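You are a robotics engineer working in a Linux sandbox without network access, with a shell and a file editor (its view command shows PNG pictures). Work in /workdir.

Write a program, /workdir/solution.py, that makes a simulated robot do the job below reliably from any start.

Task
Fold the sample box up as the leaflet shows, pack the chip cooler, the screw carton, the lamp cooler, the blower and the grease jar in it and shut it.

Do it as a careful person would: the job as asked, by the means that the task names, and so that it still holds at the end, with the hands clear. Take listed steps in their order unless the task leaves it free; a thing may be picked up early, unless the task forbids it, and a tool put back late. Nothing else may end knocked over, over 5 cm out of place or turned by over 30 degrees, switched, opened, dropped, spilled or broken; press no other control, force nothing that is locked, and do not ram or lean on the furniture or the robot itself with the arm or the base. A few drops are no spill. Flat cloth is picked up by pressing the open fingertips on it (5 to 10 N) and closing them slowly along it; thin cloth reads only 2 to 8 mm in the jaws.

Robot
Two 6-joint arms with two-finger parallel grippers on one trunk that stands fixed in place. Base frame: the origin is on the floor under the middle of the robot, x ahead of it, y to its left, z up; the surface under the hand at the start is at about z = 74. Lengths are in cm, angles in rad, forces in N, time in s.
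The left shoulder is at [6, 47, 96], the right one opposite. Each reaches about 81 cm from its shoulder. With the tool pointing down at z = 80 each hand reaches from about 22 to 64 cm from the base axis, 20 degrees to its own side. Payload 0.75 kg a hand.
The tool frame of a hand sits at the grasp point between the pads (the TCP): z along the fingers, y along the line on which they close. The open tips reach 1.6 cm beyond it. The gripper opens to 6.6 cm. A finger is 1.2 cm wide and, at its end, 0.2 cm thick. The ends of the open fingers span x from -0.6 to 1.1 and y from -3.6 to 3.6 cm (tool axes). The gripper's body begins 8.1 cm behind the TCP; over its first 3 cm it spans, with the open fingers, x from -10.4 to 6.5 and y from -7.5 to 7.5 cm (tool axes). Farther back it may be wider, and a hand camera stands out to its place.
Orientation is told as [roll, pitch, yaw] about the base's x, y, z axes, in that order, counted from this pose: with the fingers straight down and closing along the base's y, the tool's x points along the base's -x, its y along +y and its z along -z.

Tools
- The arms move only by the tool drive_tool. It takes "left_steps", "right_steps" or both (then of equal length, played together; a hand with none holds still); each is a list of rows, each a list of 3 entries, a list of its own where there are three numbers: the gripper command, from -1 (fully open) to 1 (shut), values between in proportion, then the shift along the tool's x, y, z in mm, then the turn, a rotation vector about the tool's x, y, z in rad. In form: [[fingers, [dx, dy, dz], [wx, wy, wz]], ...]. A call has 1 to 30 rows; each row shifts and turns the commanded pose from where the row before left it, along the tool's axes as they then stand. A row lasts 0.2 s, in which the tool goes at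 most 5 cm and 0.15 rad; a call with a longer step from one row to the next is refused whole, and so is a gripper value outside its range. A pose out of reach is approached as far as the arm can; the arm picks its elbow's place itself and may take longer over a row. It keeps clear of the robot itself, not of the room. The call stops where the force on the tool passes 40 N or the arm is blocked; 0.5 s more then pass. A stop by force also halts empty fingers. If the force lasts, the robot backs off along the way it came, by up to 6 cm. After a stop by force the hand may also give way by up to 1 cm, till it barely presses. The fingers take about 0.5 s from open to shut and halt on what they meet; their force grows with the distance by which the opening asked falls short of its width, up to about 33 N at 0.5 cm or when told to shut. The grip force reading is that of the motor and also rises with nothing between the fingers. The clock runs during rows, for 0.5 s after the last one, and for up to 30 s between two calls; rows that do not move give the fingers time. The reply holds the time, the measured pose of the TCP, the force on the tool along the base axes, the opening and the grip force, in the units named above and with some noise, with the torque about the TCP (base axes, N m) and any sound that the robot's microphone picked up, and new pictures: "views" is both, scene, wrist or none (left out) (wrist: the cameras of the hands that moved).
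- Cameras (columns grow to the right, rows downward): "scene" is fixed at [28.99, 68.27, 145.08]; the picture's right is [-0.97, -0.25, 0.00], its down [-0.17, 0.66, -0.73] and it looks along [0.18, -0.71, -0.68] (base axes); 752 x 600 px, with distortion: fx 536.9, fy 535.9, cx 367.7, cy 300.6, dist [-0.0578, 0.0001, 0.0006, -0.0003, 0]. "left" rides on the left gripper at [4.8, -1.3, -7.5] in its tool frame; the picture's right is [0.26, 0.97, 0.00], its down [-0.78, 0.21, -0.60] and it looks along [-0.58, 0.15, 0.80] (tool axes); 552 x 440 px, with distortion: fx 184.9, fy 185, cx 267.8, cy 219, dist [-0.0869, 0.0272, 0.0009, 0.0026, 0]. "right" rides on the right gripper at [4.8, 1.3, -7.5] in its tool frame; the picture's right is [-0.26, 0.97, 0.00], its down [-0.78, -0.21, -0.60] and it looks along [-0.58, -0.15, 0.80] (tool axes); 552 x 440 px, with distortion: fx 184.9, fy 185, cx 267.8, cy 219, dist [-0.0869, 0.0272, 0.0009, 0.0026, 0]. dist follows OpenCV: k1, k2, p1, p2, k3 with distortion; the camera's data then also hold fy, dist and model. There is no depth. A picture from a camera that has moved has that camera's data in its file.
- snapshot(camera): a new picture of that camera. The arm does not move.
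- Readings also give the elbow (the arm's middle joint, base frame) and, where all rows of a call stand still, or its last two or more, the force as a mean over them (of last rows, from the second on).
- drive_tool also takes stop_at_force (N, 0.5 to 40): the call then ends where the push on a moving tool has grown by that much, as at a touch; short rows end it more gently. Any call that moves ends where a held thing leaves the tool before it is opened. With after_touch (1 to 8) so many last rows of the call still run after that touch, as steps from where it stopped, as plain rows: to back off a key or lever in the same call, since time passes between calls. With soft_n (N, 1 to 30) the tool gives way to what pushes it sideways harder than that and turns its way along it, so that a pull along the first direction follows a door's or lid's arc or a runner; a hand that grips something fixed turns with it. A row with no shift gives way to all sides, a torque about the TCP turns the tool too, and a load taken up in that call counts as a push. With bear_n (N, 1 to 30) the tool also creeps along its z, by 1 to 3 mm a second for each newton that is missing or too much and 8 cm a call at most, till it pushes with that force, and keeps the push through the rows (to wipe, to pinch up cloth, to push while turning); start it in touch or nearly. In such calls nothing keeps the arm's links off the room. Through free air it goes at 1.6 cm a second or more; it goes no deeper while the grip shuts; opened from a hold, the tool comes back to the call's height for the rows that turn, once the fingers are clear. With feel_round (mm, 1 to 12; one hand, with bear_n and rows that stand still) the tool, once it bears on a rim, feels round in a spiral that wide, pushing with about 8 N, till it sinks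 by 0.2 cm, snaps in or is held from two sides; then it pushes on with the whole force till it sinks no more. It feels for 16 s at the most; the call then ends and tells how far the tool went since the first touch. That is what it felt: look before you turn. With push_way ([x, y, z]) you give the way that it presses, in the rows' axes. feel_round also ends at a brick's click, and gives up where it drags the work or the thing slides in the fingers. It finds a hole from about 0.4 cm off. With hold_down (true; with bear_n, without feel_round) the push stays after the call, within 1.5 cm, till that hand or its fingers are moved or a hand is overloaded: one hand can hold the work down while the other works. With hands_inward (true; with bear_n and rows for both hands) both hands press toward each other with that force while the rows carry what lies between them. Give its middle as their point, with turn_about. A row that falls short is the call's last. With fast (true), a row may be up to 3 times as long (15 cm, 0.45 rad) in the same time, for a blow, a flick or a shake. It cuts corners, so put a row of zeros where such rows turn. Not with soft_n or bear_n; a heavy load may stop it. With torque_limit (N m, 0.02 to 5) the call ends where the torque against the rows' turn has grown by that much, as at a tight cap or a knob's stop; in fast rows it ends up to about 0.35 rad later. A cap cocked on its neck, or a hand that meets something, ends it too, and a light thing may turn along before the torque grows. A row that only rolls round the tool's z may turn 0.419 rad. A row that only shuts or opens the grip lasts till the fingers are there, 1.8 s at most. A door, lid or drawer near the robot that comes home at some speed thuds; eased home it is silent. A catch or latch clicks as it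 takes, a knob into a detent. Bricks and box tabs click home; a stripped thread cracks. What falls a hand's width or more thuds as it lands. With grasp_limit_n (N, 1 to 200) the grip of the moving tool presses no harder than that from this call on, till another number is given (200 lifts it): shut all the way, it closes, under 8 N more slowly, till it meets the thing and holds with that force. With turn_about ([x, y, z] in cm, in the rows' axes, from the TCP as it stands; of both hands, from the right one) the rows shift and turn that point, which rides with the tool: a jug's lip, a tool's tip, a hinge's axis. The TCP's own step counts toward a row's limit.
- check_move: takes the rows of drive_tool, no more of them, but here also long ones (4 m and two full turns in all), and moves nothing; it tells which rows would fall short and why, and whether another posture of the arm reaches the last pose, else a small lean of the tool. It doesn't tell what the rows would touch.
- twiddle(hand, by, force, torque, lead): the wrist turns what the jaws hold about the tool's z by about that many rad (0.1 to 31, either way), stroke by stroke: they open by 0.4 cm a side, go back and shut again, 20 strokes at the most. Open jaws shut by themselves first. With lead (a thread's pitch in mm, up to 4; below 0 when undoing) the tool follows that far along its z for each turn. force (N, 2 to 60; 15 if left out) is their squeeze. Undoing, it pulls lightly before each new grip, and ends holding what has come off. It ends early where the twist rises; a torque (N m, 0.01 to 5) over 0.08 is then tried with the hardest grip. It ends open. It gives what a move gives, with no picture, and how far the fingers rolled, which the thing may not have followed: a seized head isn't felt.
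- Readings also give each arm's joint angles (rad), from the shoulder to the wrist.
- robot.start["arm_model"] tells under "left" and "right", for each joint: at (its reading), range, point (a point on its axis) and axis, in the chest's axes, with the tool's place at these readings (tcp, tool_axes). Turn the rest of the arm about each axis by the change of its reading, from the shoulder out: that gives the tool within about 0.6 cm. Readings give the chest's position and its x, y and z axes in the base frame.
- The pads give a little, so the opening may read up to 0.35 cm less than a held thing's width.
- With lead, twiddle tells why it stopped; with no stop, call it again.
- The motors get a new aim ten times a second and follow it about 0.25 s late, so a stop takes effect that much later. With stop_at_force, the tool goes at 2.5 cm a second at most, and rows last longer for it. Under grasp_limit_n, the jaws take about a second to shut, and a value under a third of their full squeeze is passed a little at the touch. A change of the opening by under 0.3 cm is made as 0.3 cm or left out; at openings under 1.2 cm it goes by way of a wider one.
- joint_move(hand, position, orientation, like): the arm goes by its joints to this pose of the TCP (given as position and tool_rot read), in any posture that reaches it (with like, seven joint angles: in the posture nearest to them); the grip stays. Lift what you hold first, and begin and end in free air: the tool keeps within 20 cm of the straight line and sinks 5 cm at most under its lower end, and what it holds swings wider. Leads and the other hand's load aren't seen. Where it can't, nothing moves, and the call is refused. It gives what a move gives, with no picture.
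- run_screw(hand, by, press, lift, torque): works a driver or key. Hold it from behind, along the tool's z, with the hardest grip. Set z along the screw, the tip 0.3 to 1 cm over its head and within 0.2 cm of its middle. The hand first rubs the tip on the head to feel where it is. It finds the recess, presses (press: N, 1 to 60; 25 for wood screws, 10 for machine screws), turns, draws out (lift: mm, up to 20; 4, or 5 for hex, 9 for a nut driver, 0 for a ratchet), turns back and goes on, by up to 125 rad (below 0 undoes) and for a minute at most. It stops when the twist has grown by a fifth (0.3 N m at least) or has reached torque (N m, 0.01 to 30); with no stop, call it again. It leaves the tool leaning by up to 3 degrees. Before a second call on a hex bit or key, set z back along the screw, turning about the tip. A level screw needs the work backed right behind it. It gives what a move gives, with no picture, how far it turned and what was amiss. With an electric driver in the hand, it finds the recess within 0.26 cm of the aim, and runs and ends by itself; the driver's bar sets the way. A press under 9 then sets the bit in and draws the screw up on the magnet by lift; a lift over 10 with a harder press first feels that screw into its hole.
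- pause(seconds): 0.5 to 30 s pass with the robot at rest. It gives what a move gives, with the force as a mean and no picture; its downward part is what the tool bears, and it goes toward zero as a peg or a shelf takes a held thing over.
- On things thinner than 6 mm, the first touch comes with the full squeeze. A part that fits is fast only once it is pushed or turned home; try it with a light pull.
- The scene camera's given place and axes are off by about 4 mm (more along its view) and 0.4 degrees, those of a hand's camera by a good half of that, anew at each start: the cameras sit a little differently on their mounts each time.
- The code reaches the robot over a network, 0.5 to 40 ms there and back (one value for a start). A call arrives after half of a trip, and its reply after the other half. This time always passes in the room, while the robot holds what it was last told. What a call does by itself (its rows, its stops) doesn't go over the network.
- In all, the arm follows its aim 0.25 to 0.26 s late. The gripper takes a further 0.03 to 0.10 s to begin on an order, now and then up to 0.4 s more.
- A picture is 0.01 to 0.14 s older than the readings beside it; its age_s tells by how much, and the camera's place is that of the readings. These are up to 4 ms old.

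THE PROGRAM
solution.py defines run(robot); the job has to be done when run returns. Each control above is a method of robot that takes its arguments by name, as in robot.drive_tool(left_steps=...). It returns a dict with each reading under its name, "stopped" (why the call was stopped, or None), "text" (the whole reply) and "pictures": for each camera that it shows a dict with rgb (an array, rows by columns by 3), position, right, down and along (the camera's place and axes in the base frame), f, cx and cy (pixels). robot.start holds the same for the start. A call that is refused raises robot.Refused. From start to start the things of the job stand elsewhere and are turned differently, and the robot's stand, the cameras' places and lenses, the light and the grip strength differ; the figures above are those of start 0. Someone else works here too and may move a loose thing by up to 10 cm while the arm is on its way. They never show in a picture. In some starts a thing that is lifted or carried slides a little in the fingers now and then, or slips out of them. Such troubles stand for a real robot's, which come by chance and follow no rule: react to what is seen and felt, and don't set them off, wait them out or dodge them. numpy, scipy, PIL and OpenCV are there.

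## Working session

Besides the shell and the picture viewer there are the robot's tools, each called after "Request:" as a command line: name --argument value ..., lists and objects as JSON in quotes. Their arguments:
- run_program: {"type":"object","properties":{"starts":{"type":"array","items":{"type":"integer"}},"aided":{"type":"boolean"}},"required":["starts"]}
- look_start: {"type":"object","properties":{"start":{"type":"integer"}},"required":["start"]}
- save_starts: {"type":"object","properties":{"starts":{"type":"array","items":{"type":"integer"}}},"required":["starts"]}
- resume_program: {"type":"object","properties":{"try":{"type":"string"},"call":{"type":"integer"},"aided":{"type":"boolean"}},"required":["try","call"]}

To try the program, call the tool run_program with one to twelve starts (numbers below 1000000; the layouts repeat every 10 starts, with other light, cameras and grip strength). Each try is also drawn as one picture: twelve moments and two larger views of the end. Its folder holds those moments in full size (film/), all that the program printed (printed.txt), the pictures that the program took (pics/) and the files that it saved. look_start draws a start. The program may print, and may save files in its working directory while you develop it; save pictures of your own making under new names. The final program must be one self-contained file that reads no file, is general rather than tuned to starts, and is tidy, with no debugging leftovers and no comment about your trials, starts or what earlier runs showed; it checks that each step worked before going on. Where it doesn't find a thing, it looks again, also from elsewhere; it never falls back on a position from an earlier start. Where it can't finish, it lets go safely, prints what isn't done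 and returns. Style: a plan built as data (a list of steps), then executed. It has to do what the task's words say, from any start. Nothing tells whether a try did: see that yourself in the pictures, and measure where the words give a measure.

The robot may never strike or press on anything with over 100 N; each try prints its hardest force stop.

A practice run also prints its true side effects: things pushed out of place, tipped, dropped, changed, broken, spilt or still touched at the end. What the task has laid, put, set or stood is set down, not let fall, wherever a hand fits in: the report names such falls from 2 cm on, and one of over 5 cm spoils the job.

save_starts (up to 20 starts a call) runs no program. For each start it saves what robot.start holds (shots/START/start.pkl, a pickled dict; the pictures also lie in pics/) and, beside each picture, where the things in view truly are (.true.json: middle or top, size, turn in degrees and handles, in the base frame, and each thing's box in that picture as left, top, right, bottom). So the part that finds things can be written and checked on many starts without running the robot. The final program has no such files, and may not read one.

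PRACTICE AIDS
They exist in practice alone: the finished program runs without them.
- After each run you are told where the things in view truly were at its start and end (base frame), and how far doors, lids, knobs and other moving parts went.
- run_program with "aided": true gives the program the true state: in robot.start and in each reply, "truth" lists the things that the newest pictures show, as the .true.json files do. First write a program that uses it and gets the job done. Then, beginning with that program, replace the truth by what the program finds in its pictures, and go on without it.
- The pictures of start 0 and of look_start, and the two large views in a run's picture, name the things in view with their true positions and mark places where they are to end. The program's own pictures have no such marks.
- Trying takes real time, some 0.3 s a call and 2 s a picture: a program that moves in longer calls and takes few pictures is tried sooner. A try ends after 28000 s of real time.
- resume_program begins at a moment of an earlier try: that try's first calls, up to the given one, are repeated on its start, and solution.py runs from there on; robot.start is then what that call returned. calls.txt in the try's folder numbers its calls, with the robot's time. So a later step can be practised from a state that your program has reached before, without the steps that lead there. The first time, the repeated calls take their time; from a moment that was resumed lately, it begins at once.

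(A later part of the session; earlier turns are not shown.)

```bash
cd /workdir/dev; cat room.py job.py hold.py
```

```text
STAND_X, STAND_Z, LEAFLET_X = 18.3, 83.3, 66.0


def hand_boxes(side):
    """The hand behind its fingers as boxes in the tool frame: rail, camera, drive housing, wrist."""
    return np.array([[[-2.5, -7.5, -9.5], [2.0, 7.5, -7.0]],
                     [[2.0, -1.4 * side - 1, -9.0], [6.4, -1.4 * side + 1, -6.8]],
                     [[-11.5, -2.3, -12.5], [-2.0, 2.3, -8.5]],
                     [[-3.0, -3.2, -22.0], [3.0, 3.2, -9.5]]])


def hand_points(side):
    return np.array([lo + (hi - lo) * np.array(k) / 2 for lo, hi in hand_boxes(side) for k in np.ndindex(3, 3, 3)])


def body_gap(T, side, P):
    """How far points stay from the hand's body; below zero they are inside it."""
    Q = xf(inv(T), P)[:, None]
    lo, hi = hand_boxes(side).transpose(1, 0, 2)
    out = np.maximum(lo - Q, Q - hi)
    return (np.linalg.norm(np.maximum(out, 0), axis=2) + np.minimum(out.max(2), 0)).min()


def finger_gap(T, gap, P):
    """About how far points stay from the fingers; below zero they are inside one."""
    x, y, z = xf(inv(T), P).T
    back = 1.6 - z
    return np.max([-back, back - 9, gap / 2 - np.abs(y), 0.94 * (np.abs(y) - gap / 2 - np.minimum(0.2 + 0.36 * back, 2.4)),
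                   0.96 * (np.abs(x - 0.38) - np.minimum(0.53 + 0.3 * back, 2.5))], 0).min()


def panel_points(pitch=1.0):
    out = [np.c_[EDGES[:, :3]]]
    for i, P in enumerate(OUTLINES):
        G = np.stack(np.meshgrid(*[np.arange(a + pitch / 2, b, pitch) for a, b in zip(P.min(0), P.max(0))]), -1).reshape(-1, 2)
        G = G[within(P, G)]
        out.append(np.c_[np.full(len(G), i), G])
    return np.vstack(out)


SKIN = panel_points()


def skin(F, without=()):
    """Points all over the box for panel frames F, leaving out the named panels."""
    S = SKIN[~np.isin(SKIN[:, 0], [IX.get(n, -1) for n in without])]
    M = F[S[:, 0].astype(int)]
    return M[:, :3, 0] * S[:, 1:2] + M[:, :3, 1] * S[:, 2:3] + M[:, :3, 3]


def short_of(value, wanted, unit=1.0):
    return max(0.0, (wanted - value) / unit) ** 2


def strain(arm, T, things=None):
    """How awkward a pose is for an arm: about 1 for each limit that it comes near."""
    q, over = arm.joints(T, None)
    P = xf(T, hand_points(arm.side))
    cost = short_of(-over, 9, 3) + short_of(q[4], 0.4, 0.15) + short_of(1.9, q[4], 0.15) + short_of(1.1, q[1], 0.07)
    cost += short_of(2.7, abs(q[5]), 0.2) + short_of(1.6, abs(q[3]), 0.6) + short_of(room_gap(P), 2.5, 1)
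    if things is not None:
        cost += short_of(body_gap(T, arm.side, things), 2, 1)
    return cost


def effort(arm, poses, things=None):
    """The mean strain along a path, and much more where a wrist joint would have to pass its end."""
    turns = np.diff([arm.joints(T, None)[0] for T in poses], axis=0)
    return np.mean([strain(arm, T, things) for T in poses]) + 20 * np.any(np.abs(turns) > 3.0)


def room_gap(P):
    """How far points stay from the table, the robot's stand and the leaflet."""
    x, y, z = P.T
    leaflet = np.maximum(np.abs(y) - 23, 0.9 * (LEAFLET_X + 0.4 * (z - TABLE) - x))
    return np.min([z - TABLE, np.maximum(x - STAND_X, z - STAND_Z), leaflet])


def arm_line(arm, q):
    """Points along the forearm and the hand."""
    E, W, T, _ = arm.chain.links(q + arm.offsets)
    return np.vstack([np.linspace(E, W, 8), np.linspace(W, xf(T, [0, 0, -9]), 4)[1:]])


def crowding(arm, T, other, poses):
    """About 1 where an arm at this pose comes too near the other arm at any of its poses."""
    swept = np.vstack([np.vstack([xf(P, hand_points(other.side)), arm_line(other, other.joints(P, None)[0])]) for P in poses])
    return short_of(body_gap(T, arm.side, swept), 5, 1.5) + short_of(cdist(arm_line(arm, arm.joints(T, None)[0]), swept).min(), 10, 2)


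def clearance(arm, q, gap, things, other):
    """The least distance of an arm from the room, the given points and the other arm."""
    T, line = arm.true(q), arm_line(arm, q)
    P = xf(T, np.vstack([hand_points(arm.side), [[0.38, y * gap / 2, 1.6] for y in (-1, 1)]]))
    Q = np.vstack([xf(other.aim, hand_points(other.side)), other.aim[:3, 3]])
    far = arm_line(other, other.q_aim)
    return min(room_gap(P), body_gap(T, arm.side, things), finger_gap(T, gap, things), cdist(line[:8], things).min() - 4,
               body_gap(T, arm.side, Q) - 2, body_gap(T, arm.side, far) - 5, cdist(line, far).min() - 10)


def crease(F, name, at):
    """Frame on a crease: x runs out along the flat flap, z is the normal of the panel it hangs on."""
    parent, p, d, _ = PANELS[name]
    return F[IX[parent]] @ pose(rz(math.atan2(d[1], d[0])), (p[0], at, 0) if d[0] else (at, p[1], 0))


def astride(H, u, w, lean, gap, flip, finger=-1, slant=0):
    """Tool pose with the jaws across a crease, leaning inward, the inner (-1) or outer (1) fingertip at (u, w)."""
    R = ry(-rad(lean)) @ rotv([rad(slant), 0, 0]) @ frame([0, 0, -1], [flip, 0, 0])
    w += 0.55 * abs(math.sin(rad(slant)))
    w += 0.2 * max(0.0, -finger * math.sin(rad(lean)))
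    return H @ tip_pose(R, [u, 0, w], TIP + [0, finger * flip * gap / 2, 0])
class Failed(Exception):
    pass


class Bench:
    """The robot at its table: getting about, calibrating and keeping track of the box."""

    def __init__(s, robot):
        s.rig = Rig(robot)
        s.left, s.right = s.rig.left, s.rig.right
        s.box, s.scene, s.goods = None, None, {}

    def other(s, arm):
        return s.right if arm is s.left else s.left

    def things(s, without=()):
        """Points on the box and the loose things, without the named panels and things."""
        box = [skin(s.box.frames(), without)] if s.box else []
        return np.vstack([[[0, 0, 0]]] + box + [good_points(n, place) for n, place in s.goods.items() if n not in without])

    def go(s, arm, goal, width=None, margin=1.5, **options):
        """Takes a hand to a pose through free air, by way of higher poses where the direct way isn't clear."""
        if arm.unsure:
            s.rig.settle(arm)
        things, start, best = s.things(), arm.aim, (-np.inf, None)
        gaps = {arm.width, arm.width if width is None else width}
        inward = unit(arm.chain.S - start[:3, 3]) * [1, 1, 0]
        for h, back in ((0, 0), (5, 0), (10, 0), (16, 0), (10, 10), (20, 12)):
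            via = [pose(T[:3, :3], raised(T, h)[:3, 3] + back * inward) for T in (start, goal)] if h else []
            q = [arm.q_aim] + [arm.joints(T, None)[0] for T in via + [goal]]
            path = []
            for a, b in zip(q, q[1:]):
                n = 1 + int(span(arm.true(a), arm.true(b), 3.0) + 2 * np.abs(b - a).max())
                path += list(np.linspace(a, b, n + 1)[1:])
            room = [min(clearance(arm, c, g, things, s.other(arm)) for g in gaps) for c in path]
            worth = min(room) - min(margin, room[-1] - 0.1, clearance(arm, q[0], arm.width, things, s.other(arm)) - 0.1)
            if worth > best[0]:
                best = worth, path
            if worth >= 0:
                break
        if best[0] < -0.5:
            note('tight way', round(best[0], 1))
        return s.rig.move({arm: [arm.true(c) for c in best[1]]}, **{'speed': 4.0, 'free': True, 'width': width, **options})

    def park(s, arm, **options):
        return s.go(arm, tip_pose(frame(lean(0, 0), [0, 1, 0]), [33, 44 * arm.side, 96]), **options)

    def view(s, camera):
        """A picture from a hand's camera or the scene's, placed as calibrated."""
        arm = s.rig.arms.get(camera)
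        view = View(s.rig.robot.snapshot(camera=camera)['pictures'][camera], arm)
        if arm:
            view.T = arm.now @ view.seat @ arm.mount
        elif s.scene is not None:
            view.T = s.scene
        return view

    def survey_poses(s, arm, count):
        """Easy poses over the blank that differ as much as may be in their joint angles."""
        rng, options = np.random.default_rng(1), []
        for p in rng.uniform([-12, 5 * arm.side - 13, 6, -180, 0, -180], [12, 5 * arm.side + 13 + 8 * (arm.side > 0), 12, 180, 40, 180], (700, 6)):
            T = tip_pose(frame(lean(p[3], p[4]), lean(p[5], 90)), xf(s.box.pose, p[:3]))
            ahead = units(xf(inv(T), xf(s.box.pose, FLAT)) - [4.8, 0, -7.5])
            if strain(arm, T) < 0.4 and np.sum((ahead[:, 2] > 0.6) & (ahead[:, 0] > -0.55)) > 80:
                options.append((T, arm.joints(T, None)[0] * [3, 3, 3, 1.5, 2, 1]))
        chosen = [options[0]]
        while len(chosen) < count:
            chosen.append(max(options, key=lambda o: min(np.linalg.norm(o[1] - c[1]) for c in chosen)))
        return [T for T, q in sorted(chosen, key=lambda o: o[1][5])]

    def survey(s):
        """Finds the flat blank and, by looking at it from many poses, how the arms differ from their readings."""
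        for arm in (s.left, s.right):
            s.park(arm, width=OPEN)
        for attempt in range(4):
            s.scene, s.box = None, None
            scene = s.view('scene')
            s.box = Box(find_blank(scene))
            first = sight_blank(scene, s.box.pose, 0.005)
            if not first:
                continue
            sights, fingers = [(scene, *first)], []
            for arm in (s.right, s.left):
                views = []
                for T in s.survey_poses(arm, 8):
                    s.go(arm, T, margin=3, rest=1)
                    views.append(s.view(arm.hand))
                    seen = sight_blank(views[-1], s.box.pose, 0.1)
                    sights += [(views[-1], *seen)] if seen else []
                fingers.append((views[0], sight_fingers(views)))
                s.park(arm)
            last = sight_blank(s.view('scene'), s.box.pose, 0.005)
            still = last and np.abs(xf(last[0] @ inv(first[0]), FLAT) - FLAT)[:, :2].max() < 0.4
            note('survey', [sum(v.arm is a for v, *_ in sights) for a in (s.left, s.right)], still)
            if still and all(sum(v.arm is a for v, *_ in sights) >= 5 for a in (s.left, s.right)):
                s.box = Box(calibrate([s.left, s.right], sights, fingers, s.box.state[:3]))
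                s.scene = s.box.pose @ first[0]
                return
        raise Failed('the flat box was not found')

    def look(s, *arms, slid=1.0):
        """Updates the box's place and angles from the scene's camera and those of the given hands."""
        sights = [Sight(s.view(c)) for c in ['scene'] + [a.hand for a in arms]]
        before, tries = (s.box.state.copy(), s.box.doubt.copy()), []
        for doubt, shift in [(slid, (0, 0))] + [(3.0, (x, y)) for x in (0, -6, 6) for y in (0, -6, 6)]:
            s.box.state, s.box.doubt = before[0].copy(), before[1].copy()
            s.box.state[:2] += shift
            count, share = s.box.fit(sights, doubt)
            tries.append((count, share, s.box.state, s.box.doubt))
            if slid <= 0.5 or (share > 0.6 and count > 120):
                break
        count, share, s.box.state, s.box.doubt = max(tries, key=lambda t: t[0])
        seen(s, sights, count, share, len(tries))
        return share

    def floor(s, spot):
        x, y, _ = xf(inv(s.box.pose), [*spot, TABLE])
        return TABLE + CARD * (abs(x) < HX and abs(y) < HY)

    def sight_goods(s, view, names=GOODS):
        """Takes over the places of the things that a picture shows well, and returns their names."""
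        found = []
        for name in names:
            (place, quality), period = find_good(view, name, s.floor), GOODS[name].period
            if quality > 0.7:
                before = s.goods.get(name, place)[3]
                place[3] = before + (period and (place[3] - before + period / 2) % period - period / 2)
                s.goods[name] = place
                found.append(name)
            spotted(s, view, name, place, quality)
        return found

    def search(s, name):
        """Looks for a thing whose place isn't known, first from where the hand is and then from other places."""
        arm = s.right
        for spot in [None, None] + [(44, -24), (*(s.box.state[:2] - [4, 6]),), (52, -28), (38, -30), (46, -14), (34, -14), (48, -40)]:
            if name in s.goods:
                return
            if spot is not None:
                azimuth = math.degrees(math.atan2(*(spot - arm.chain.S[:2])[::-1]))
                s.go(arm, tip_pose(frame(lean(azimuth, 15), lean(azimuth + 90, 90)), [*spot, TABLE + 15]), rest=1, width=OPEN)
            elif arm.width < OPEN:
                s.rig.move({arm: arm.aim}, width=OPEN, rest=2)
            for camera in ('right', 'scene'):
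                s.sight_goods(s.view(camera), [n for n in GOODS if n not in s.goods])
        if name not in s.goods:
            raise Failed(f'the {name} was not found')

    def find_goods(s):
        s.sight_goods(s.view('scene'))
        for name in GOODS:
            s.search(name)
        s.park(s.right)
FLIPS = (1, -1)
FLOOR = CARD / 2


def gap_for(width, angle, u, lean):
    """The opening at which jaws astride a crease hold its flap at this angle."""
    a, p = rad(angle), rad(lean)
    along, normal, closing = np.array([[math.cos(a), math.sin(a)], [math.sin(a), -math.cos(a)], [math.cos(p), math.sin(p)]])
    tip = np.array([u, FLOOR + 0.2 * max(0.0, closing[1])])
    if angle < 90 + lean:
        return (width * along + CARD / 2 * normal - tip) @ closing
    return (CARD / 2 - tip @ normal) / (closing @ normal)


def bend_for(rest):
    """How far a crease has to be bent so that it springs back to this angle."""
    return 15 + rest / 0.6


def rest_after(bend):
    return 0.6 * (bend - 15)


class Holder(Bench):
    """Holding the box down, and taking and moving it by a wall."""

    def slants(s, arm, at, tilts, turns=(-50, -25, 0, 25, 50), step=45):
        """Ways of pointing a hand at a place, from about the side of its shoulder."""
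        azimuth = math.degrees(math.atan2(*(at - arm.chain.S)[1::-1]))
        return [frame(lean(azimuth + turn, tilt), lean(azimuth + turn + roll, 90)) for tilt in tilts for turn in turns for roll in range(0, 360, step)]

    def press_pose(s, arm, options, work, things):
        """Which of these poses keeps shut fingers best clear of the things and of the other hand's poses, and its cost."""
        other = s.other(arm)
        swept = np.vstack([np.vstack([xf(T, hand_points(other.side)), arm_line(other, other.joints(T, None)[0])]) for T in work])

        def cost(T):
            return strain(arm, T, things) + short_of(body_gap(T, arm.side, swept), 6, 1.5) + short_of(finger_gap(T, 0, things), 1.2, 0.7) + \
                short_of(cdist(arm_line(arm, arm.joints(T, None)[0]), swept).min(), 10, 2) + 3 * (1 + T[2, 2])
        T = min(options, key=cost)
        note('press', arm.hand, round(cost(T), 1), 'tilt', round(math.degrees(math.acos(-T[2, 2]))), 'gap', round(body_gap(T, arm.side, things), 1))
        return T

    def press(s, arm, T, force=20):
        """Presses the card on the table with shut fingertips, at a pose that rides with the box."""
        T = inv(s.box.pose) @ T
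        s.go(arm, raised(s.box.pose @ T, 8), width=0, rest=1)
        s.look(arm)
        T = s.box.pose @ T
        T = raised(T, 0.5 * abs(T[2, 0]) + 0.2 * abs(T[2, 1]))
        s.rig.move({arm: raised(T, 1.0)}, free=True)
        s.rig.move({arm: T}, speed=0.4)
        s.rig.move({arm: [T] * 3}, push={arm: [0, 0, -force]})
        where(s, arm, 'held')

    def hold(s, arm, y, work):
        """Holds the box down by its floor, clear of the other hand's poses."""
        options = [tip_pose(R, p) for p in xf(s.box.pose, [[x, y, FLOOR] for x in (-2, 1)]) for R in s.slants(arm, p, (10, 22, 34))]
        s.press(arm, s.press_pose(arm, options, work, s.things(['base'])))

    def unhold(s, arm):
        if arm.push.any():
            s.rig.move({arm: [arm.aim] * 2}, push={arm: [0, 0, 0]})
            s.rig.move({arm: raised(arm.aim, 8)})

    def wall_grip(s, name, at, flip, slant, depth):
        """Tool pose with the jaws on either face of a wall that stands at an angle, slanting along it."""
        lean = np.clip(s.box[name] - 60, -25, 0)
        R = ry(-rad(lean)) @ rotv([rad(slant), 0, 0]) @ frame([0, 0, -1], [flip, 0, 0])
        return crease(s.box.frames(), name, at) @ tip_pose(R, ry(-rad(lean)) @ [-0.3 * (name == 'front'), 0, depth + 0.01 * abs(slant)])

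    def handles(s, *names):
        return [(n, at, flip, slant) for n in names if s.box[n] > 24 for at in (-4.5, -2, 0, 2, 4.5) for flip in FLIPS for slant in (-24, -12, 0, 12, 24)]

    def take_wall(s, arm, names, cost=lambda handle, T: 0.0, depth=1.9):
        """Pinches one of the named walls, in the way that costs least."""
        other, things = s.other(arm), s.things(names + ['rim', 'inner'] * ('front' in names))

        def total(handle):
            T = s.wall_grip(*handle, depth)
            return strain(arm, T, things) + crowding(arm, T, other, [other.aim]) + 0.02 * handle[1] ** 2 + (handle[3] / 30) ** 2 + cost(handle, T)
        best = min(s.handles(*names), key=total)
        note('take', best, round(total(best), 1))
        s.go(arm, backed(s.wall_grip(*best, depth), 7), width=OPEN, rest=1)
        s.look(arm)
        T = s.wall_grip(*best, depth)
        s.rig.move({arm: T}, speed=1.5)
        s.rig.move({arm: [T] * 6}, width=np.linspace(5.5, 0, 6), grasp_limit_n=200, rest=1)
        where(s, arm, 'took')
        if s.box[best[0]] < rest_after(65):
            s.box.expect(best[0], rest_after(65), 8)
        return best, T

    def leave_wall(s, arm):
        s.rig.move({arm: arm.aim}, width=5, grasp_limit_n=200, push={arm: [0, 0, 0]}, rest=1)
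        s.rig.move({arm: backed(arm.aim, 7)}, width=OPEN, rest=1)

    def moved_with_box(s, T, place):
        return box_pose(*place) @ inv(s.box.pose) @ T

    def drag(s, arm, place):
        """Draws the box, which this hand has pinched, over the table to a place."""
        goal = s.moved_with_box(arm.aim, place)
        s.rig.move({arm: [raised(arm.aim, 0.4), raised(goal, 0.4), goal]}, speed=2.0, rest=1)
        s.box.state[:3] = place
        s.box.state[:2] += arm.now[:2, 3] - goal[:2, 3]

    def tipped(s, T, angle):
        """Where a pose that rides with the box lies when the box is tipped about its far edge."""
        hinge = crease(s.box.frames(), 'far', 0)
        return hinge @ pose(ry(rad(angle)), [0, 0, 0]) @ inv(hinge) @ T

    def bent(s, name, T, angle):
        """Where a pose that rides with a side lies when that is bent further."""
        hinge = crease(s.box.frames(), name, 0)
        return hinge @ pose(ry(-rad(angle)), [0, 0, 0]) @ inv(hinge) @ T

    def carry(s, place, slack=(1.5, 1.5, 4)):
        """Takes the box by a standing side and draws it to a place."""
        arm = s.left
        for attempt in range(3 if s.handles('near', 'far') else 0):
            if (np.abs(s.box.state[:3] - place) < slack).all():
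                return True
            s.take_wall(arm, ['near', 'far'], lambda handle, T: 2 * effort(arm, [T, s.moved_with_box(T, place)]))
            s.drag(arm, place)
            s.leave_wall(arm)
            s.look(arm, slid=2.0)
        return (np.abs(s.box.state[:3] - place) < [3, 3, 6]).all()

    def move_box(s, place):
        if not s.carry(place):
            raise Failed('the box could not be moved to where the hands reach it')
```

```bash
cd /workdir/dev; cat fold.py lid.py dbg.py mk.py n
```

```text
def under_blank(tip, near, hold, lean):
    """The station at which the near edge of a blank, tipped about its far crease, lies this far up the outer finger's pad."""
    edge = ry(-rad(tip)) @ ([2 * HX, 0, 0] + ry(-rad(near)) @ [WALL, 0, -FLOOR])
    return *(edge - ry(-rad(lean)) @ [0, 0, hold])[::2] - [2 * HX, 0], lean, OPEN


def pinch_side(tip, lean):
    """The station at which the jaws pinch the near side of a tipped blank."""
    return *(ry(-rad(tip)) @ [2 * HX, 0, 0] + ry(-rad(lean)) @ [0, 0, 2.7])[::2] - [2 * HX, 0], lean, 0


class Folder(Holder):
    """Gets the two sides off the table and folds them up."""

    def pin_far(s, tip, work):
        """The right hand pins the far side by its crease, clear of the blank as it will be tipped."""
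        arm, flat = s.right, ['far', 'far_front', 'far_back']
        things = np.vstack([s.things(NAMES), xf(s.tipped(np.eye(4), tip), skin(s.box.frames(), flat))])
        spot = xf(s.box.pose, [HX + 1.4, -7.0, FLOOR])
        s.press(arm, s.press_pose(arm, [tip_pose(R, spot) for R in s.slants(arm, spot, (20, 30, 37, 44), (-15, 0, 15, 30, 45, 60), 30)], work, things))

    def edge_path(s, at, flip):
        """Poses in which the outer finger comes down by the near edge, takes it up, gets under it, and the jaws pinch the side."""
        near = s.box['near'] * (s.box['near'] > 6)
        least = WALL * math.sin(rad(near))
        stations = [under_blank(tip, near, max(least, hold), lean) for tip, hold, lean in
                    ((0, 0, -8), (5, 0.1, -17), (11, 0.3, -20), (14, 1.3, -22), (23, 2.6, -42))]
        stations = [(WALL + 0.8, -FLOOR, -8, OPEN)] + stations + [pinch_side(24, -42), pinch_side(12, -28), pinch_side(0, -15)]
        return [astride(crease(s.box.frames(), 'near', at), *station, flip, 1) for station in stations]

    def take_blank(s, places):
        """Pins the flat blank and tips it up by its near edge, which takes little force, till the left hand can pinch the side."""
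        arm, pinned = s.left, None

        def cost(stance):
            path = s.edge_path(*stance)
            later = [s.moved_with_box(T, place) for T, place in zip((s.tipped(s.bent('near', path[-1], -50), 58), s.bent('near', path[-1], 69)), places)]
            return 4 * effort(arm, path[:2] + path[3::2] + later, s.things(NAMES)) + (stance[0] / 8) ** 2
        for attempt in range(8):
            stance = min(((at, flip) for at in ((0, 3, 6), (-2, 1.5, 4.5))[attempt % 2] for flip in FLIPS), key=cost)
            note('stance', stance, round(cost(stance), 1))
            s.go(arm, raised(s.edge_path(*stance)[0], 7), width=OPEN, rest=1)
            if pinned is None or np.linalg.norm(s.box.state[:2] - pinned) > 0.6:
                s.unhold(s.right)
                s.pin_far(26, s.edge_path(*stance)[::2])
                pinned = s.box.state[:2].copy()
            s.look(arm, slid=0.5)
            path, arm.finger = s.edge_path(*stance), stance[1]
            inward, down = s.box.pose[:3, 0] * (1 if s.box['near'] < 6 else 0.2), np.array([0, 0, -1.0])
            s.rig.move({arm: raised(path[0], 1.0)}, free=True)
            s.rig.move({arm: path[0]}, speed=0.4, push={arm: 9 * down})
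            s.rig.move({arm: path[1]}, speed=0.3, push={arm: 8.5 * inward + 7 * down})
            s.rig.move({arm: path[1]}, push={arm: 8.5 * inward})
            s.rig.move({arm: path[2:4]}, speed=0.6)
            where(s, arm, 'lifted')
            s.rig.move({arm: path[4], s.right: s.right.aim}, speed=0.3, push={arm: 9 * inward, s.right: 24 * down - 5 * inward}, rest=1)
            where(s, arm, 'wedged')
            s.rig.move({arm: path[5], s.right: s.right.aim}, speed=0.8, push={arm: [0, 0, 0], s.right: 20 * down})
            where(s, arm, 'scooped')
            s.rig.move({arm: [blend(*path[5:7], t) for t in (0, 0, 0.3, 0.6, 1, 1)]}, width=np.linspace(5.5, 0, 6), grasp_limit_n=200, rest=2)
            where(s, arm, 'pinch')
            arm.finger = 0
            if 0.08 < arm.gap < 0.45:
                s.unhold(s.right)
                s.rig.move({arm: path[7:]}, speed=1.5, rest=1)
                s.box.expect('near', 73, 5)
                s.box.expect('far', 10, 8)
                s.look(s.right)
                return
            s.rig.move({arm: backed(arm.aim, 4)}, width=OPEN)
            s.go(arm, raised(path[0], 9), rest=1)
            s.box.expect('near', 15, 20)
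            s.look(arm)
        raise Failed('the flat box could not be lifted off the table')

    def crease_far(s, place):
        """Tips the blank by its pinched near side while the far one is pinned, so that the far side stays off the table."""
        arm = s.left
        s.drag(arm, place)

        def tip(T, *stations):
            return [s.tipped(s.bent('near', T, -bend), angle) for angle, bend in stations]
        for attempt in range(3):
            T, most = arm.aim, 58 + 4 * attempt
            s.pin_far(most, [T] + tip(T, (30, 35), (most, 50)))
            s.rig.move({arm: tip(T, *[(a, min(50, 1.1 * a)) for a in np.linspace(0, most, 7)[1:]])}, speed=1.6, push={arm: [0, 0, -1.5]}, rest=2)
            where(s, arm, 'tipped')
            s.rig.move({arm: tip(T, (45, 48), (33, 36))}, speed=2, push={arm: [0, 0, 0]})
            s.unhold(s.right)
            s.rig.move({arm: tip(T, (22, 24), (11, 12), (0, 0))}, speed=2, rest=1)
            s.box.expect('far', rest_after(most), 12)
            s.look(s.right)
            if s.box['far'] > 17:
                s.park(s.right)
                return
        raise Failed('the far side could not be creased')

    def turn_side(s, name, place, then=None):
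        """Pinches a raised side and bends it far over, so that it springs back to nearly upright."""
        arm = s.left

        def swing(T, last):
            R = crease(s.box.frames(), name, 0)[:3, :3].T @ T[:3, 2]
            return [s.bent(name, T, a) for a in np.linspace(0, last - 90 - math.degrees(math.atan2(R[0], -R[2])), 7)]
        for attempt in range(3):
            if arm.width:
                s.carry(place, [2.5, 3, 6])
                s.take_wall(arm, [name], lambda handle, T: 3 * effort(arm, swing(T, 144)[::3]), depth=2.7)
            else:
                s.drag(arm, place)
                s.look(slid=1.0)
            path = swing(arm.aim, 144 + 2 * attempt)
            s.rig.move({arm: path}, speed=1.5, rest=2)
            where(s, arm, 'over')
            s.rig.move({arm: path[-2:0:-1]}, speed=2)
            if then:
                s.drag(arm, then)
            s.leave_wall(arm)
            s.box.expect(name, 76, 8)
            s.look(arm)
            if s.box[name] > 70:
                return
        raise Failed(f'the {name} side does not stay up')

    def far_stroke(s, at, flip):
        """Poses and openings in which the inner fingertip pins the floor while the outer pad takes the far side up and over."""
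        gap = gap_for(WALL, max(0.0, s.box['far']), -0.7, -3)
        stations = [(-0.9, -3, OPEN), (-0.7, -3, gap)] + [(-0.5, -3, share * gap) for share in (0.85, 0.6, 0.3)] + [(-0.35, 0, 0.5), (-0.35, 30, 0.5)]
        return [astride(crease(s.box.frames(), 'far', at), u, 0.1, p, g, flip) for u, p, g in stations], [g for u, p, g in stations]

    def lift_far(s, rest, place):
        """Raises the creased far side until it stands high enough to be pinched."""
        arm = s.left
        for stroke in range(5):
            if s.box['far'] > rest:
                return
            s.carry(place, [4, 4, 8])
            things = s.things(['far', 'far_front', 'far_back'])

            def cost(stance):
                poses = s.far_stroke(*stance)[0][::3]
                return 2 * effort(arm, poses, things) + 0.01 * stance[0] ** 2 + 0.03 * abs(arm.joints(poses[0], None)[0][5] - arm.q[5])
            stance = min(((at, flip) for at in np.linspace(-6, 6, 7) for flip in FLIPS), key=cost)
            s.go(arm, raised(s.far_stroke(*stance)[0][0], 8), width=OPEN, rest=1)
            s.look(arm)
            (path, gaps), arm.finger, H = s.far_stroke(*stance), -stance[1], crease(s.box.frames(), 'far', stance[0])
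            s.rig.move({arm: raised(path[0], 1.0)}, free=True)
            s.rig.move({arm: path[0]}, speed=0.4)
            s.rig.move({arm: path[:1] * 2}, push={arm: [0, 0, -18]})
            s.rig.move({arm: path[1]}, width=gaps[1], speed=0.3, grasp_limit_n=200)
            tell(s, arm, H, stance[1], 'pinned')
            s.rig.move({arm: path[2:4]}, width=gaps[2:4], speed=0.2)
            tell(s, arm, H, stance[1], 'half')
            s.rig.move({arm: path[4:6]}, width=[gaps[4], 0], speed=0.3, rest=1)
            tell(s, arm, H, stance[1], 'shut')
            s.rig.move({arm: path[6]}, speed=1.2, push={arm: [0, 0, -5]}, rest=1)
            tell(s, arm, H, stance[1], 'over')
            s.rig.move({arm: raised(path[3], 0.5)}, width=4, push={arm: [0, 0, 0]})
            arm.finger = 0
            s.rig.move({arm: raised(path[1], 8)}, width=OPEN, rest=1)
            s.box.expect('far', 50, 18)
            s.look(arm, slid=1.5)
        raise Failed('the far side could not be raised')
# flap: (where along its crease it is worked, how far out and how slanting it is pinched, how far it is turned)
LID_FLAPS = {'near_wing': (25.8, 2.8, 0.2, 120), 'far_wing': (25.8, 2.8, 0.2, 120), 'tuck': (0.0, 1.9, 0.0, 108)}


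class Lidder(Builder):
    """The work on the lid, for which the right hand holds the box."""

    def lid_scoop(s, flip):
        """Tool poses in which the lower fingertip goes under the lid's end and takes it up."""
        stations = [(28.5, 0.9, -45), (23, 0.9, -45)] + [(r * math.cos(rad(a)), r * math.sin(rad(a)), 0.37 * a - 50) for a, r in
                                                          ((12, 23), (28, 23), (44, 23), (60, 23), (78, 23), (92, 21.5), (104, 19.5), (116, 19))]
        return [astride(crease(s.box.frames(), 'back', -2), *station, 6, flip, 1) for station in stations]

    def raise_lid(s, place):
        """Tips the box by its near side so that a finger gets under the lid, and bends the back wall upright."""
        left, right = s.left, s.right
        s.park(left, width=6)
        swept = skin(s.box.frames(back=90, lid=45), ['base', 'near', 'near_front', 'front', 'rim', 'inner'])
        s.take_wall(right, ['near'], lambda handle, T: 2 * effort(right, [T, s.moved_with_box(T, place)]) + short_of(body_gap(T, right.side, swept), 4))
        s.drag(right, place)
        grip = right.aim
        flip = min(FLIPS, key=lambda f: effort(left, s.lid_scoop(f)))
        note('lid', flip, round(effort(left, s.lid_scoop(flip)), 1))
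        for attempt in range(3):
            s.go(left, backed(s.lid_scoop(flip)[0], 6), width=6, rest=1)
            s.look(left, slid=0.5)
            path = s.lid_scoop(flip)
            s.rig.move({right: s.tipped(grip, 13 + 2 * attempt), left: path[0]}, speed=1.0, push={right: [0, 0, 0]}, rest=1)
            s.rig.move({left: path[1]}, speed=1.2, views='scene')
            where(s, left, 'under')
            s.rig.move({left: path[2], right: grip}, speed=1.2)
            s.rig.move({right: grip}, push={right: [0, 0, -10]})
            s.rig.move({left: path[3:]}, speed=2.0, rest=2)
            where(s, left, 'up')
            s.rig.move({left: path[-2:4:-1] + [backed(path[5], 7)]}, speed=2.5, rest=1)
            s.box.expect('back', 30, 6)
            s.box.expect('lid', 10, 15)
            s.box.expect('tuck', 0, 4)
            s.look(left, slid=0.5)
            if s.box['back'] + s.box['lid'] > 33:
                s.leave_wall(right)
                return
        raise Failed('the lid could not be raised')

    def flap_frame(s, name, flip, **angles):
        """A lid flap's crease, and in it the tool's axes when it points down the lid with the jaws across it."""
        F = s.box.frames(**angles)
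        H = crease(F, name, LID_FLAPS[name][0])
        return H, frame(-H[:3, :3].T @ F[IX['lid'], :3, 1], [0, 0, flip])

    def flap_turn(s, name, flip):
        """Tool poses in which the pinched flap is turned up; for the tuck the lid sinks meanwhile, which spares the wrist."""
        (at, radius, slant, last), path = LID_FLAPS[name], []
        for share in np.linspace(0, 1, 6):
            sink = share * (s.box['back'] + s.box['lid'] - 27) * (name == 'tuck')
            (H, R), turn = s.flap_frame(name, flip, lid=s.box['lid'] - sink), ry(-rad(s.box[name] + share * (last - s.box[name])))
            path.append(H @ tip_pose(turn @ frame(R[:, 2] - [slant, 0, 0], R[:, 1]), turn[:, 0] * radius))
        return path

    def wing_squeeze(s, name, flip):
        """Tool poses and openings in which one finger takes a raised wing on round and the other backs the lid."""
        (H, R), path, gaps = s.flap_frame(name, flip), [], []
        for angle, off, slack, roll in ((s.box[name], 1.8, 1.4, 48), (s.box[name], 0.4, 1.4, 48), (82, 0.2, 1.1, 46), (96, 0.2, 0.5, 42),
                                        (106, 0.2, 0.2, 37), (124, 0.2, 0.15, 28), (145, 0.2, 0.15, 17), (160, 0.2, 0.1, 10)):
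            front, (inward, _, across) = ry(-rad(angle))[:, 0] * 3.3 + [off, 0, 0.15 * (angle > 120)], (ry(rad(roll)) * [-1, 1, 1]).T
            gaps.append(min(OPEN, (front[2] + slack) / across[2]))
            path.append(H @ tip_pose(frame(R[:, 2] + 0.2 * inward, across * flip), front - across * gaps[-1] / 2 - 0.6 * inward))
        return path, gaps

    def fold_flap(s, name, rest):
        """Bends a wing or the tuck flat against the lid, so that it springs back to a right angle."""
        arm = s.left
        if not s.right.push.any():
            s.hold(s.right, 3.0, [T for n in LID_FLAPS for T in s.flap_turn(n, 1)[::5]])
        for attempt in range(6):
            if s.box[name] > rest:
                return
            turn = s.box[name] < 42

            def poses(flip):
                return s.flap_turn(name, flip) if turn else s.wing_squeeze(name, flip)[0]
            flip = min(FLIPS, key=lambda f: effort(arm, poses(f)) + 0.05 * abs(arm.joints(poses(f)[0], None)[0][5] - arm.q[5]))
            note('flap', name, turn, flip, round(effort(arm, poses(flip)), 1))
            s.go(arm, backed(poses(flip)[0], 10 if name != 'tuck' else 5), width=5, rest=1)
            s.look(arm, slid=0.5)
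            if turn:
                path = poses(flip)
                s.rig.move({arm: path[0]}, speed=1.5)
                s.rig.move({arm: path[:1] * 4}, width=np.linspace(3.6, 0, 4), grasp_limit_n=200, rest=1)
                where(s, arm, 'pinched')
                s.rig.move({arm: path[1:]}, speed=1.5, rest=2)
                where(s, arm, 'turned')
                s.rig.move({arm: path[-2:2:-1]}, speed=2)
                s.rig.move({arm: path[3]}, width=2.0, rest=1)
                s.box.expect(name, rest_after(LID_FLAPS[name][3]), 15)
            else:
                path, gaps = s.wing_squeeze(name, flip)
                s.rig.move({arm: path[0]}, width=gaps[0])
                s.rig.move({arm: path[1:3]}, width=gaps[1:3], speed=1.2, push={arm: -1.5 * s.flap_frame(name, flip)[0][:3, 0]})
                where(s, arm, 'square')
                s.rig.move({arm: path[3:6]}, width=gaps[3:6], speed=0.8)
                where(s, arm, 'half')
                s.rig.move({arm: path[6:]}, width=gaps[6:], speed=0.7, push={arm: [0, 0, 0]})
                s.rig.move({arm: path[-1]}, width=gaps[-1] - 0.3 * max(0, attempt - 1), rest=4)
                where(s, arm, 'squeezed')
                s.rig.move({arm: path[-2:1:-1] + [path[0]]}, width=gaps[-2:1:-1] + gaps[:1], speed=1.5)
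                s.box.expect(name, 88, 20)
            s.rig.move({arm: backed(arm.aim, 10 if name != 'tuck' else 5)}, speed=2.5, rest=1)
            s.box.expect('back', s.box['back'], 8)
            s.box.expect('lid', s.box['lid'], 5)
            s.box.expect('tuck', s.box['tuck'], max(5, s.box.doubt[3 + IX['tuck']]))
            s.look(arm, slid=0.5)
        raise Failed(f'the {name} does not stay bent')
import pickle,base64,zlib
TN={'near':'left side','far':'right side','near_front':'left front ear','far_front':'right front ear','near_back':'left back ear','far_back':'right back ear','front':'front wall','rim':'wall top','inner':'inner wall','back':'back wall','lid':'lid','near_wing':'left lid wing','far_wing':'right lid wing','tuck':'lid flap'}
TQ=np.zeros(15); TB=[0,0,0]; SHOTS=[]; BENCH=[]
def tq(r):
    for t in r.get('truth',[]):
        if t['name']=='sample box': TB[:]=[*t['centre'][:2],t['yaw']]
        for k,v in TN.items():
            if t['name']=='sample box '+v: TQ[IX[k]]=t['now']
    return TQ
SH=dict(zip(NAMES,'B n f nF fF nB fB F R I K L nW fW T'.split()))
def angles(q): return ' '.join(f"{SH[n]}{v:.0f}" for n,v in zip(NAMES,q) if abs(v)>1)
LINES=[]; TEXT=[]
def note(*a):
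    line=f"{BENCH[0].rig.last['time_s']:.0f} "+' '.join(map(str,a)); LINES.append(line)

def seen(s,sights,count,share,tries):
    q=tq(s.rig.robot.lasttruth); b=s.box.state
    note(f"look#{len(SHOTS)} {count} {share:.2f}{'' if tries==1 else ' x%d'%tries} {np.round(b[:3],1)} {angles(b[3:])} | d{np.round(b[:3]-TB,1)} {angles(q)}")
    SHOTS.append(dict(state=b.copy(),doubt=s.box.doubt.copy(),truth=(list(TB),q.copy()),views=[dict(png=cv2.imencode('.png',v.view.rgb)[1],T=v.view.T,K=v.view.K,d=v.view.d) for v in sights]))
def spotted(s,view,name,place,quality):
    t=[t for t in s.rig.robot.lasttruth.get('truth',[]) if t['name']==name]
    if SPOT: note('see',view.arm.hand[0] if view.arm else 's',name[:4],f'{quality:.2f}',None if place is None else np.round(place,1),*([np.round(t[0]['centre'],1),t[0]['yaw'],'tilt%s'%t[0].get('tilt')] if t else []))
SPOT=False
def tell(s,a,H,flip,tag):
    T=inv(H)@a.now; i,o=[xf(T,[.38,k*flip*a.gap/2,1.6])[::2] for k in(-1,1)]; r=s.rig.last
    note(f"{tag} {np.round(i,1)} {np.round(o,1)} gap{a.gap} g{r[a.hand+'_grip_force']} F{np.round(a.force)}",angles(tq(r)),np.round(TB,1),'STOP' if r['stopped'] else '')
def torques(s,a,tag):
    r=s.rig.last; J=a.chain.jacobian(a.q); tau=J[:3].T@a.force/100+J[3:].T@np.array(r[a.hand+'_torque']); qc=a.chain.ik(a.cmd,a.q)[0]
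    note(tag,'tau',np.round(tau,2),'K*dq',np.round((a.q-qc)*a.STIFF,2),'g',np.round(a.weight(a.q)[1:5],1),'way',a.way,'lever',np.round(J[2,1:3]),'err',np.round((a.q-a.q_aim)*1e3))
def where(s,a,tag):
    r=s.rig.last; B=inv(s.box.pose)
    note(f"{tag} {a.hand[0]} tip{np.round(xf(B@a.now,TIP),1)} err{np.round(xf(B@a.now,TIP)-xf(B@a.aim,TIP),1)} gap{a.gap} g{r[a.hand+'_grip_force']} F{np.round(a.force)}"+(f" o{s.other(a).force[2]:.0f}/{s.other(a).read[2,3]:.2f}" if s.other(a).push.any() else ''),angles(tq(r)),np.round(TB,1),'STOP' if r['stopped'] else '')
class Spy:
    def __init__(s,robot): s.robot=robot; s.start=robot.start; s.Refused=robot.Refused; s.lasttruth={}
    def __getattr__(s,k):
        f=getattr(s.robot,k)
        def call(**kw):
            r=f(**kw)
            if 'truth' in r: s.lasttruth=r; tq(r)
            if r.get('stopped'): note('STOP',r['stopped'][:90])
            odd={a:b for a,b in r.items() if a not in s.start and a not in('stopped','truth','text','pictures','taken','stops so far') and 'mean' not in a and 'allow' not in a and not a.startswith('stopped')}
            if odd: note('ODD',k,str(odd)[:250])
            return r
        return call
def dump(o):
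    if isinstance(o,(Arm,Rig,Bench,Box,Chain)): return {'@':type(o).__name__,**{k:dump(v) for k,v in o.__dict__.items() if k not in('robot','last','left','right','arms')}}
    return o
def checkpoint(s,k):
    pickle.dump(dict(step=k,time=s.rig.last['time_s'],bench=dump(s),arms={h:dump(a) for h,a in s.rig.arms.items()},TQ=TQ,TB=TB),open(f'ck{k}.pkl','wb'))
def load(d):
    if isinstance(d,dict) and '@' in d:
        o=object.__new__(Job if d['@']=='Job' else globals()[d['@']]); o.__dict__.update({k:load(v) for k,v in d.items() if k!='@'}); return o
    return d
def restore(robot,blob):
    c=pickle.loads(zlib.decompress(base64.b64decode(blob))); s=load(c['bench']); g=s.rig
    g.robot,g.last,g.arms=robot,robot.start,{h:load(a) for h,a in c['arms'].items()}
    s.goods=getattr(s,'goods',{})
    g.clicks=getattr(g,'clicks',0); s.left,s.right=g.left,g.right=g.arms['left'],g.arms['right']; TQ[:]=c['TQ']; TB[:]=c['TB']
    for a in g.arms.values(): a.update(robot.start); a.finger=0; a.unsure=bool(np.abs(a.push).sum()==0 and (a.width>6 or a.now[2,3]>84))
    return s,c['step']
def run(robot):
    np.set_printoptions(suppress=True,linewidth=200)
    robot=Spy(robot)
    s,k0=restore(robot,BLOB) if BLOB else (Job(robot),0)
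    BENCH[:]=[s]; SHOTS.clear(); LINES.clear()
    try:
        for k,(name,*args) in list(enumerate(PLAN))[k0:UNTIL]:
            note('==',k,name,*args); getattr(s,name)(*args); checkpoint(s,k+1)
    except Failed as e: print('FAILED',e)
    finally:
        pickle.dump(SHOTS,open('shots.pkl','wb')); open('notes.txt','w').write('\n'.join(LINES)+'\n')
        if VERBOSE: print('\n'.join(LINES[-3:]))
#!/usr/bin/env python3
"""mk.py [until] [run step] [-v]: builds the dev solution, optionally resuming from a checkpoint"""
import sys,pickle,base64,zlib,glob,os
os.chdir(os.path.dirname(os.path.abspath(__file__)))
a=[x for x in sys.argv[1:] if x!='-v']; blob=None
if len(a)>1:
    d=glob.glob(f'../runs/{a[1]}*')[0]; raw=open(f'{d}/ck{a[2]}.pkl','rb').read(); t=pickle.loads(raw)['time']; blob=base64.b64encode(zlib.compress(raw)).decode()
    c=[l.split() for l in open(d+'/calls.txt') if l[0].isdigit()]
    print('resume',os.path.basename(d),[' '.join(l) for l in c if abs(float(l[1])-t)<.06],t)
parts=[f for f in open('parts.txt').read().split()]
src='\n\n'.join(open(p+'.py').read() for p in parts+['dbg'])
open('../solution.py','w').write(src+f"\nUNTIL={a[0] if a else 99}\nVERBOSE={'-v' in sys.argv}\nBLOB={blob!r}\n")
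compile(open('../solution.py').read(),'s','exec')
#!/bin/bash
# prints notes of the latest (or given) run
d=$(ls -d /workdir/runs/${1:-}* | tail -1); echo $d; cut -c1-${W:-190} $d/notes.txt | sed 's/np.float64//g; s/  */ /g; s/\[ /[/g; s/ \]/]/g; s/stopped in row/row/; s/: the force on the tool passed its limit at 40 N.*//'
```

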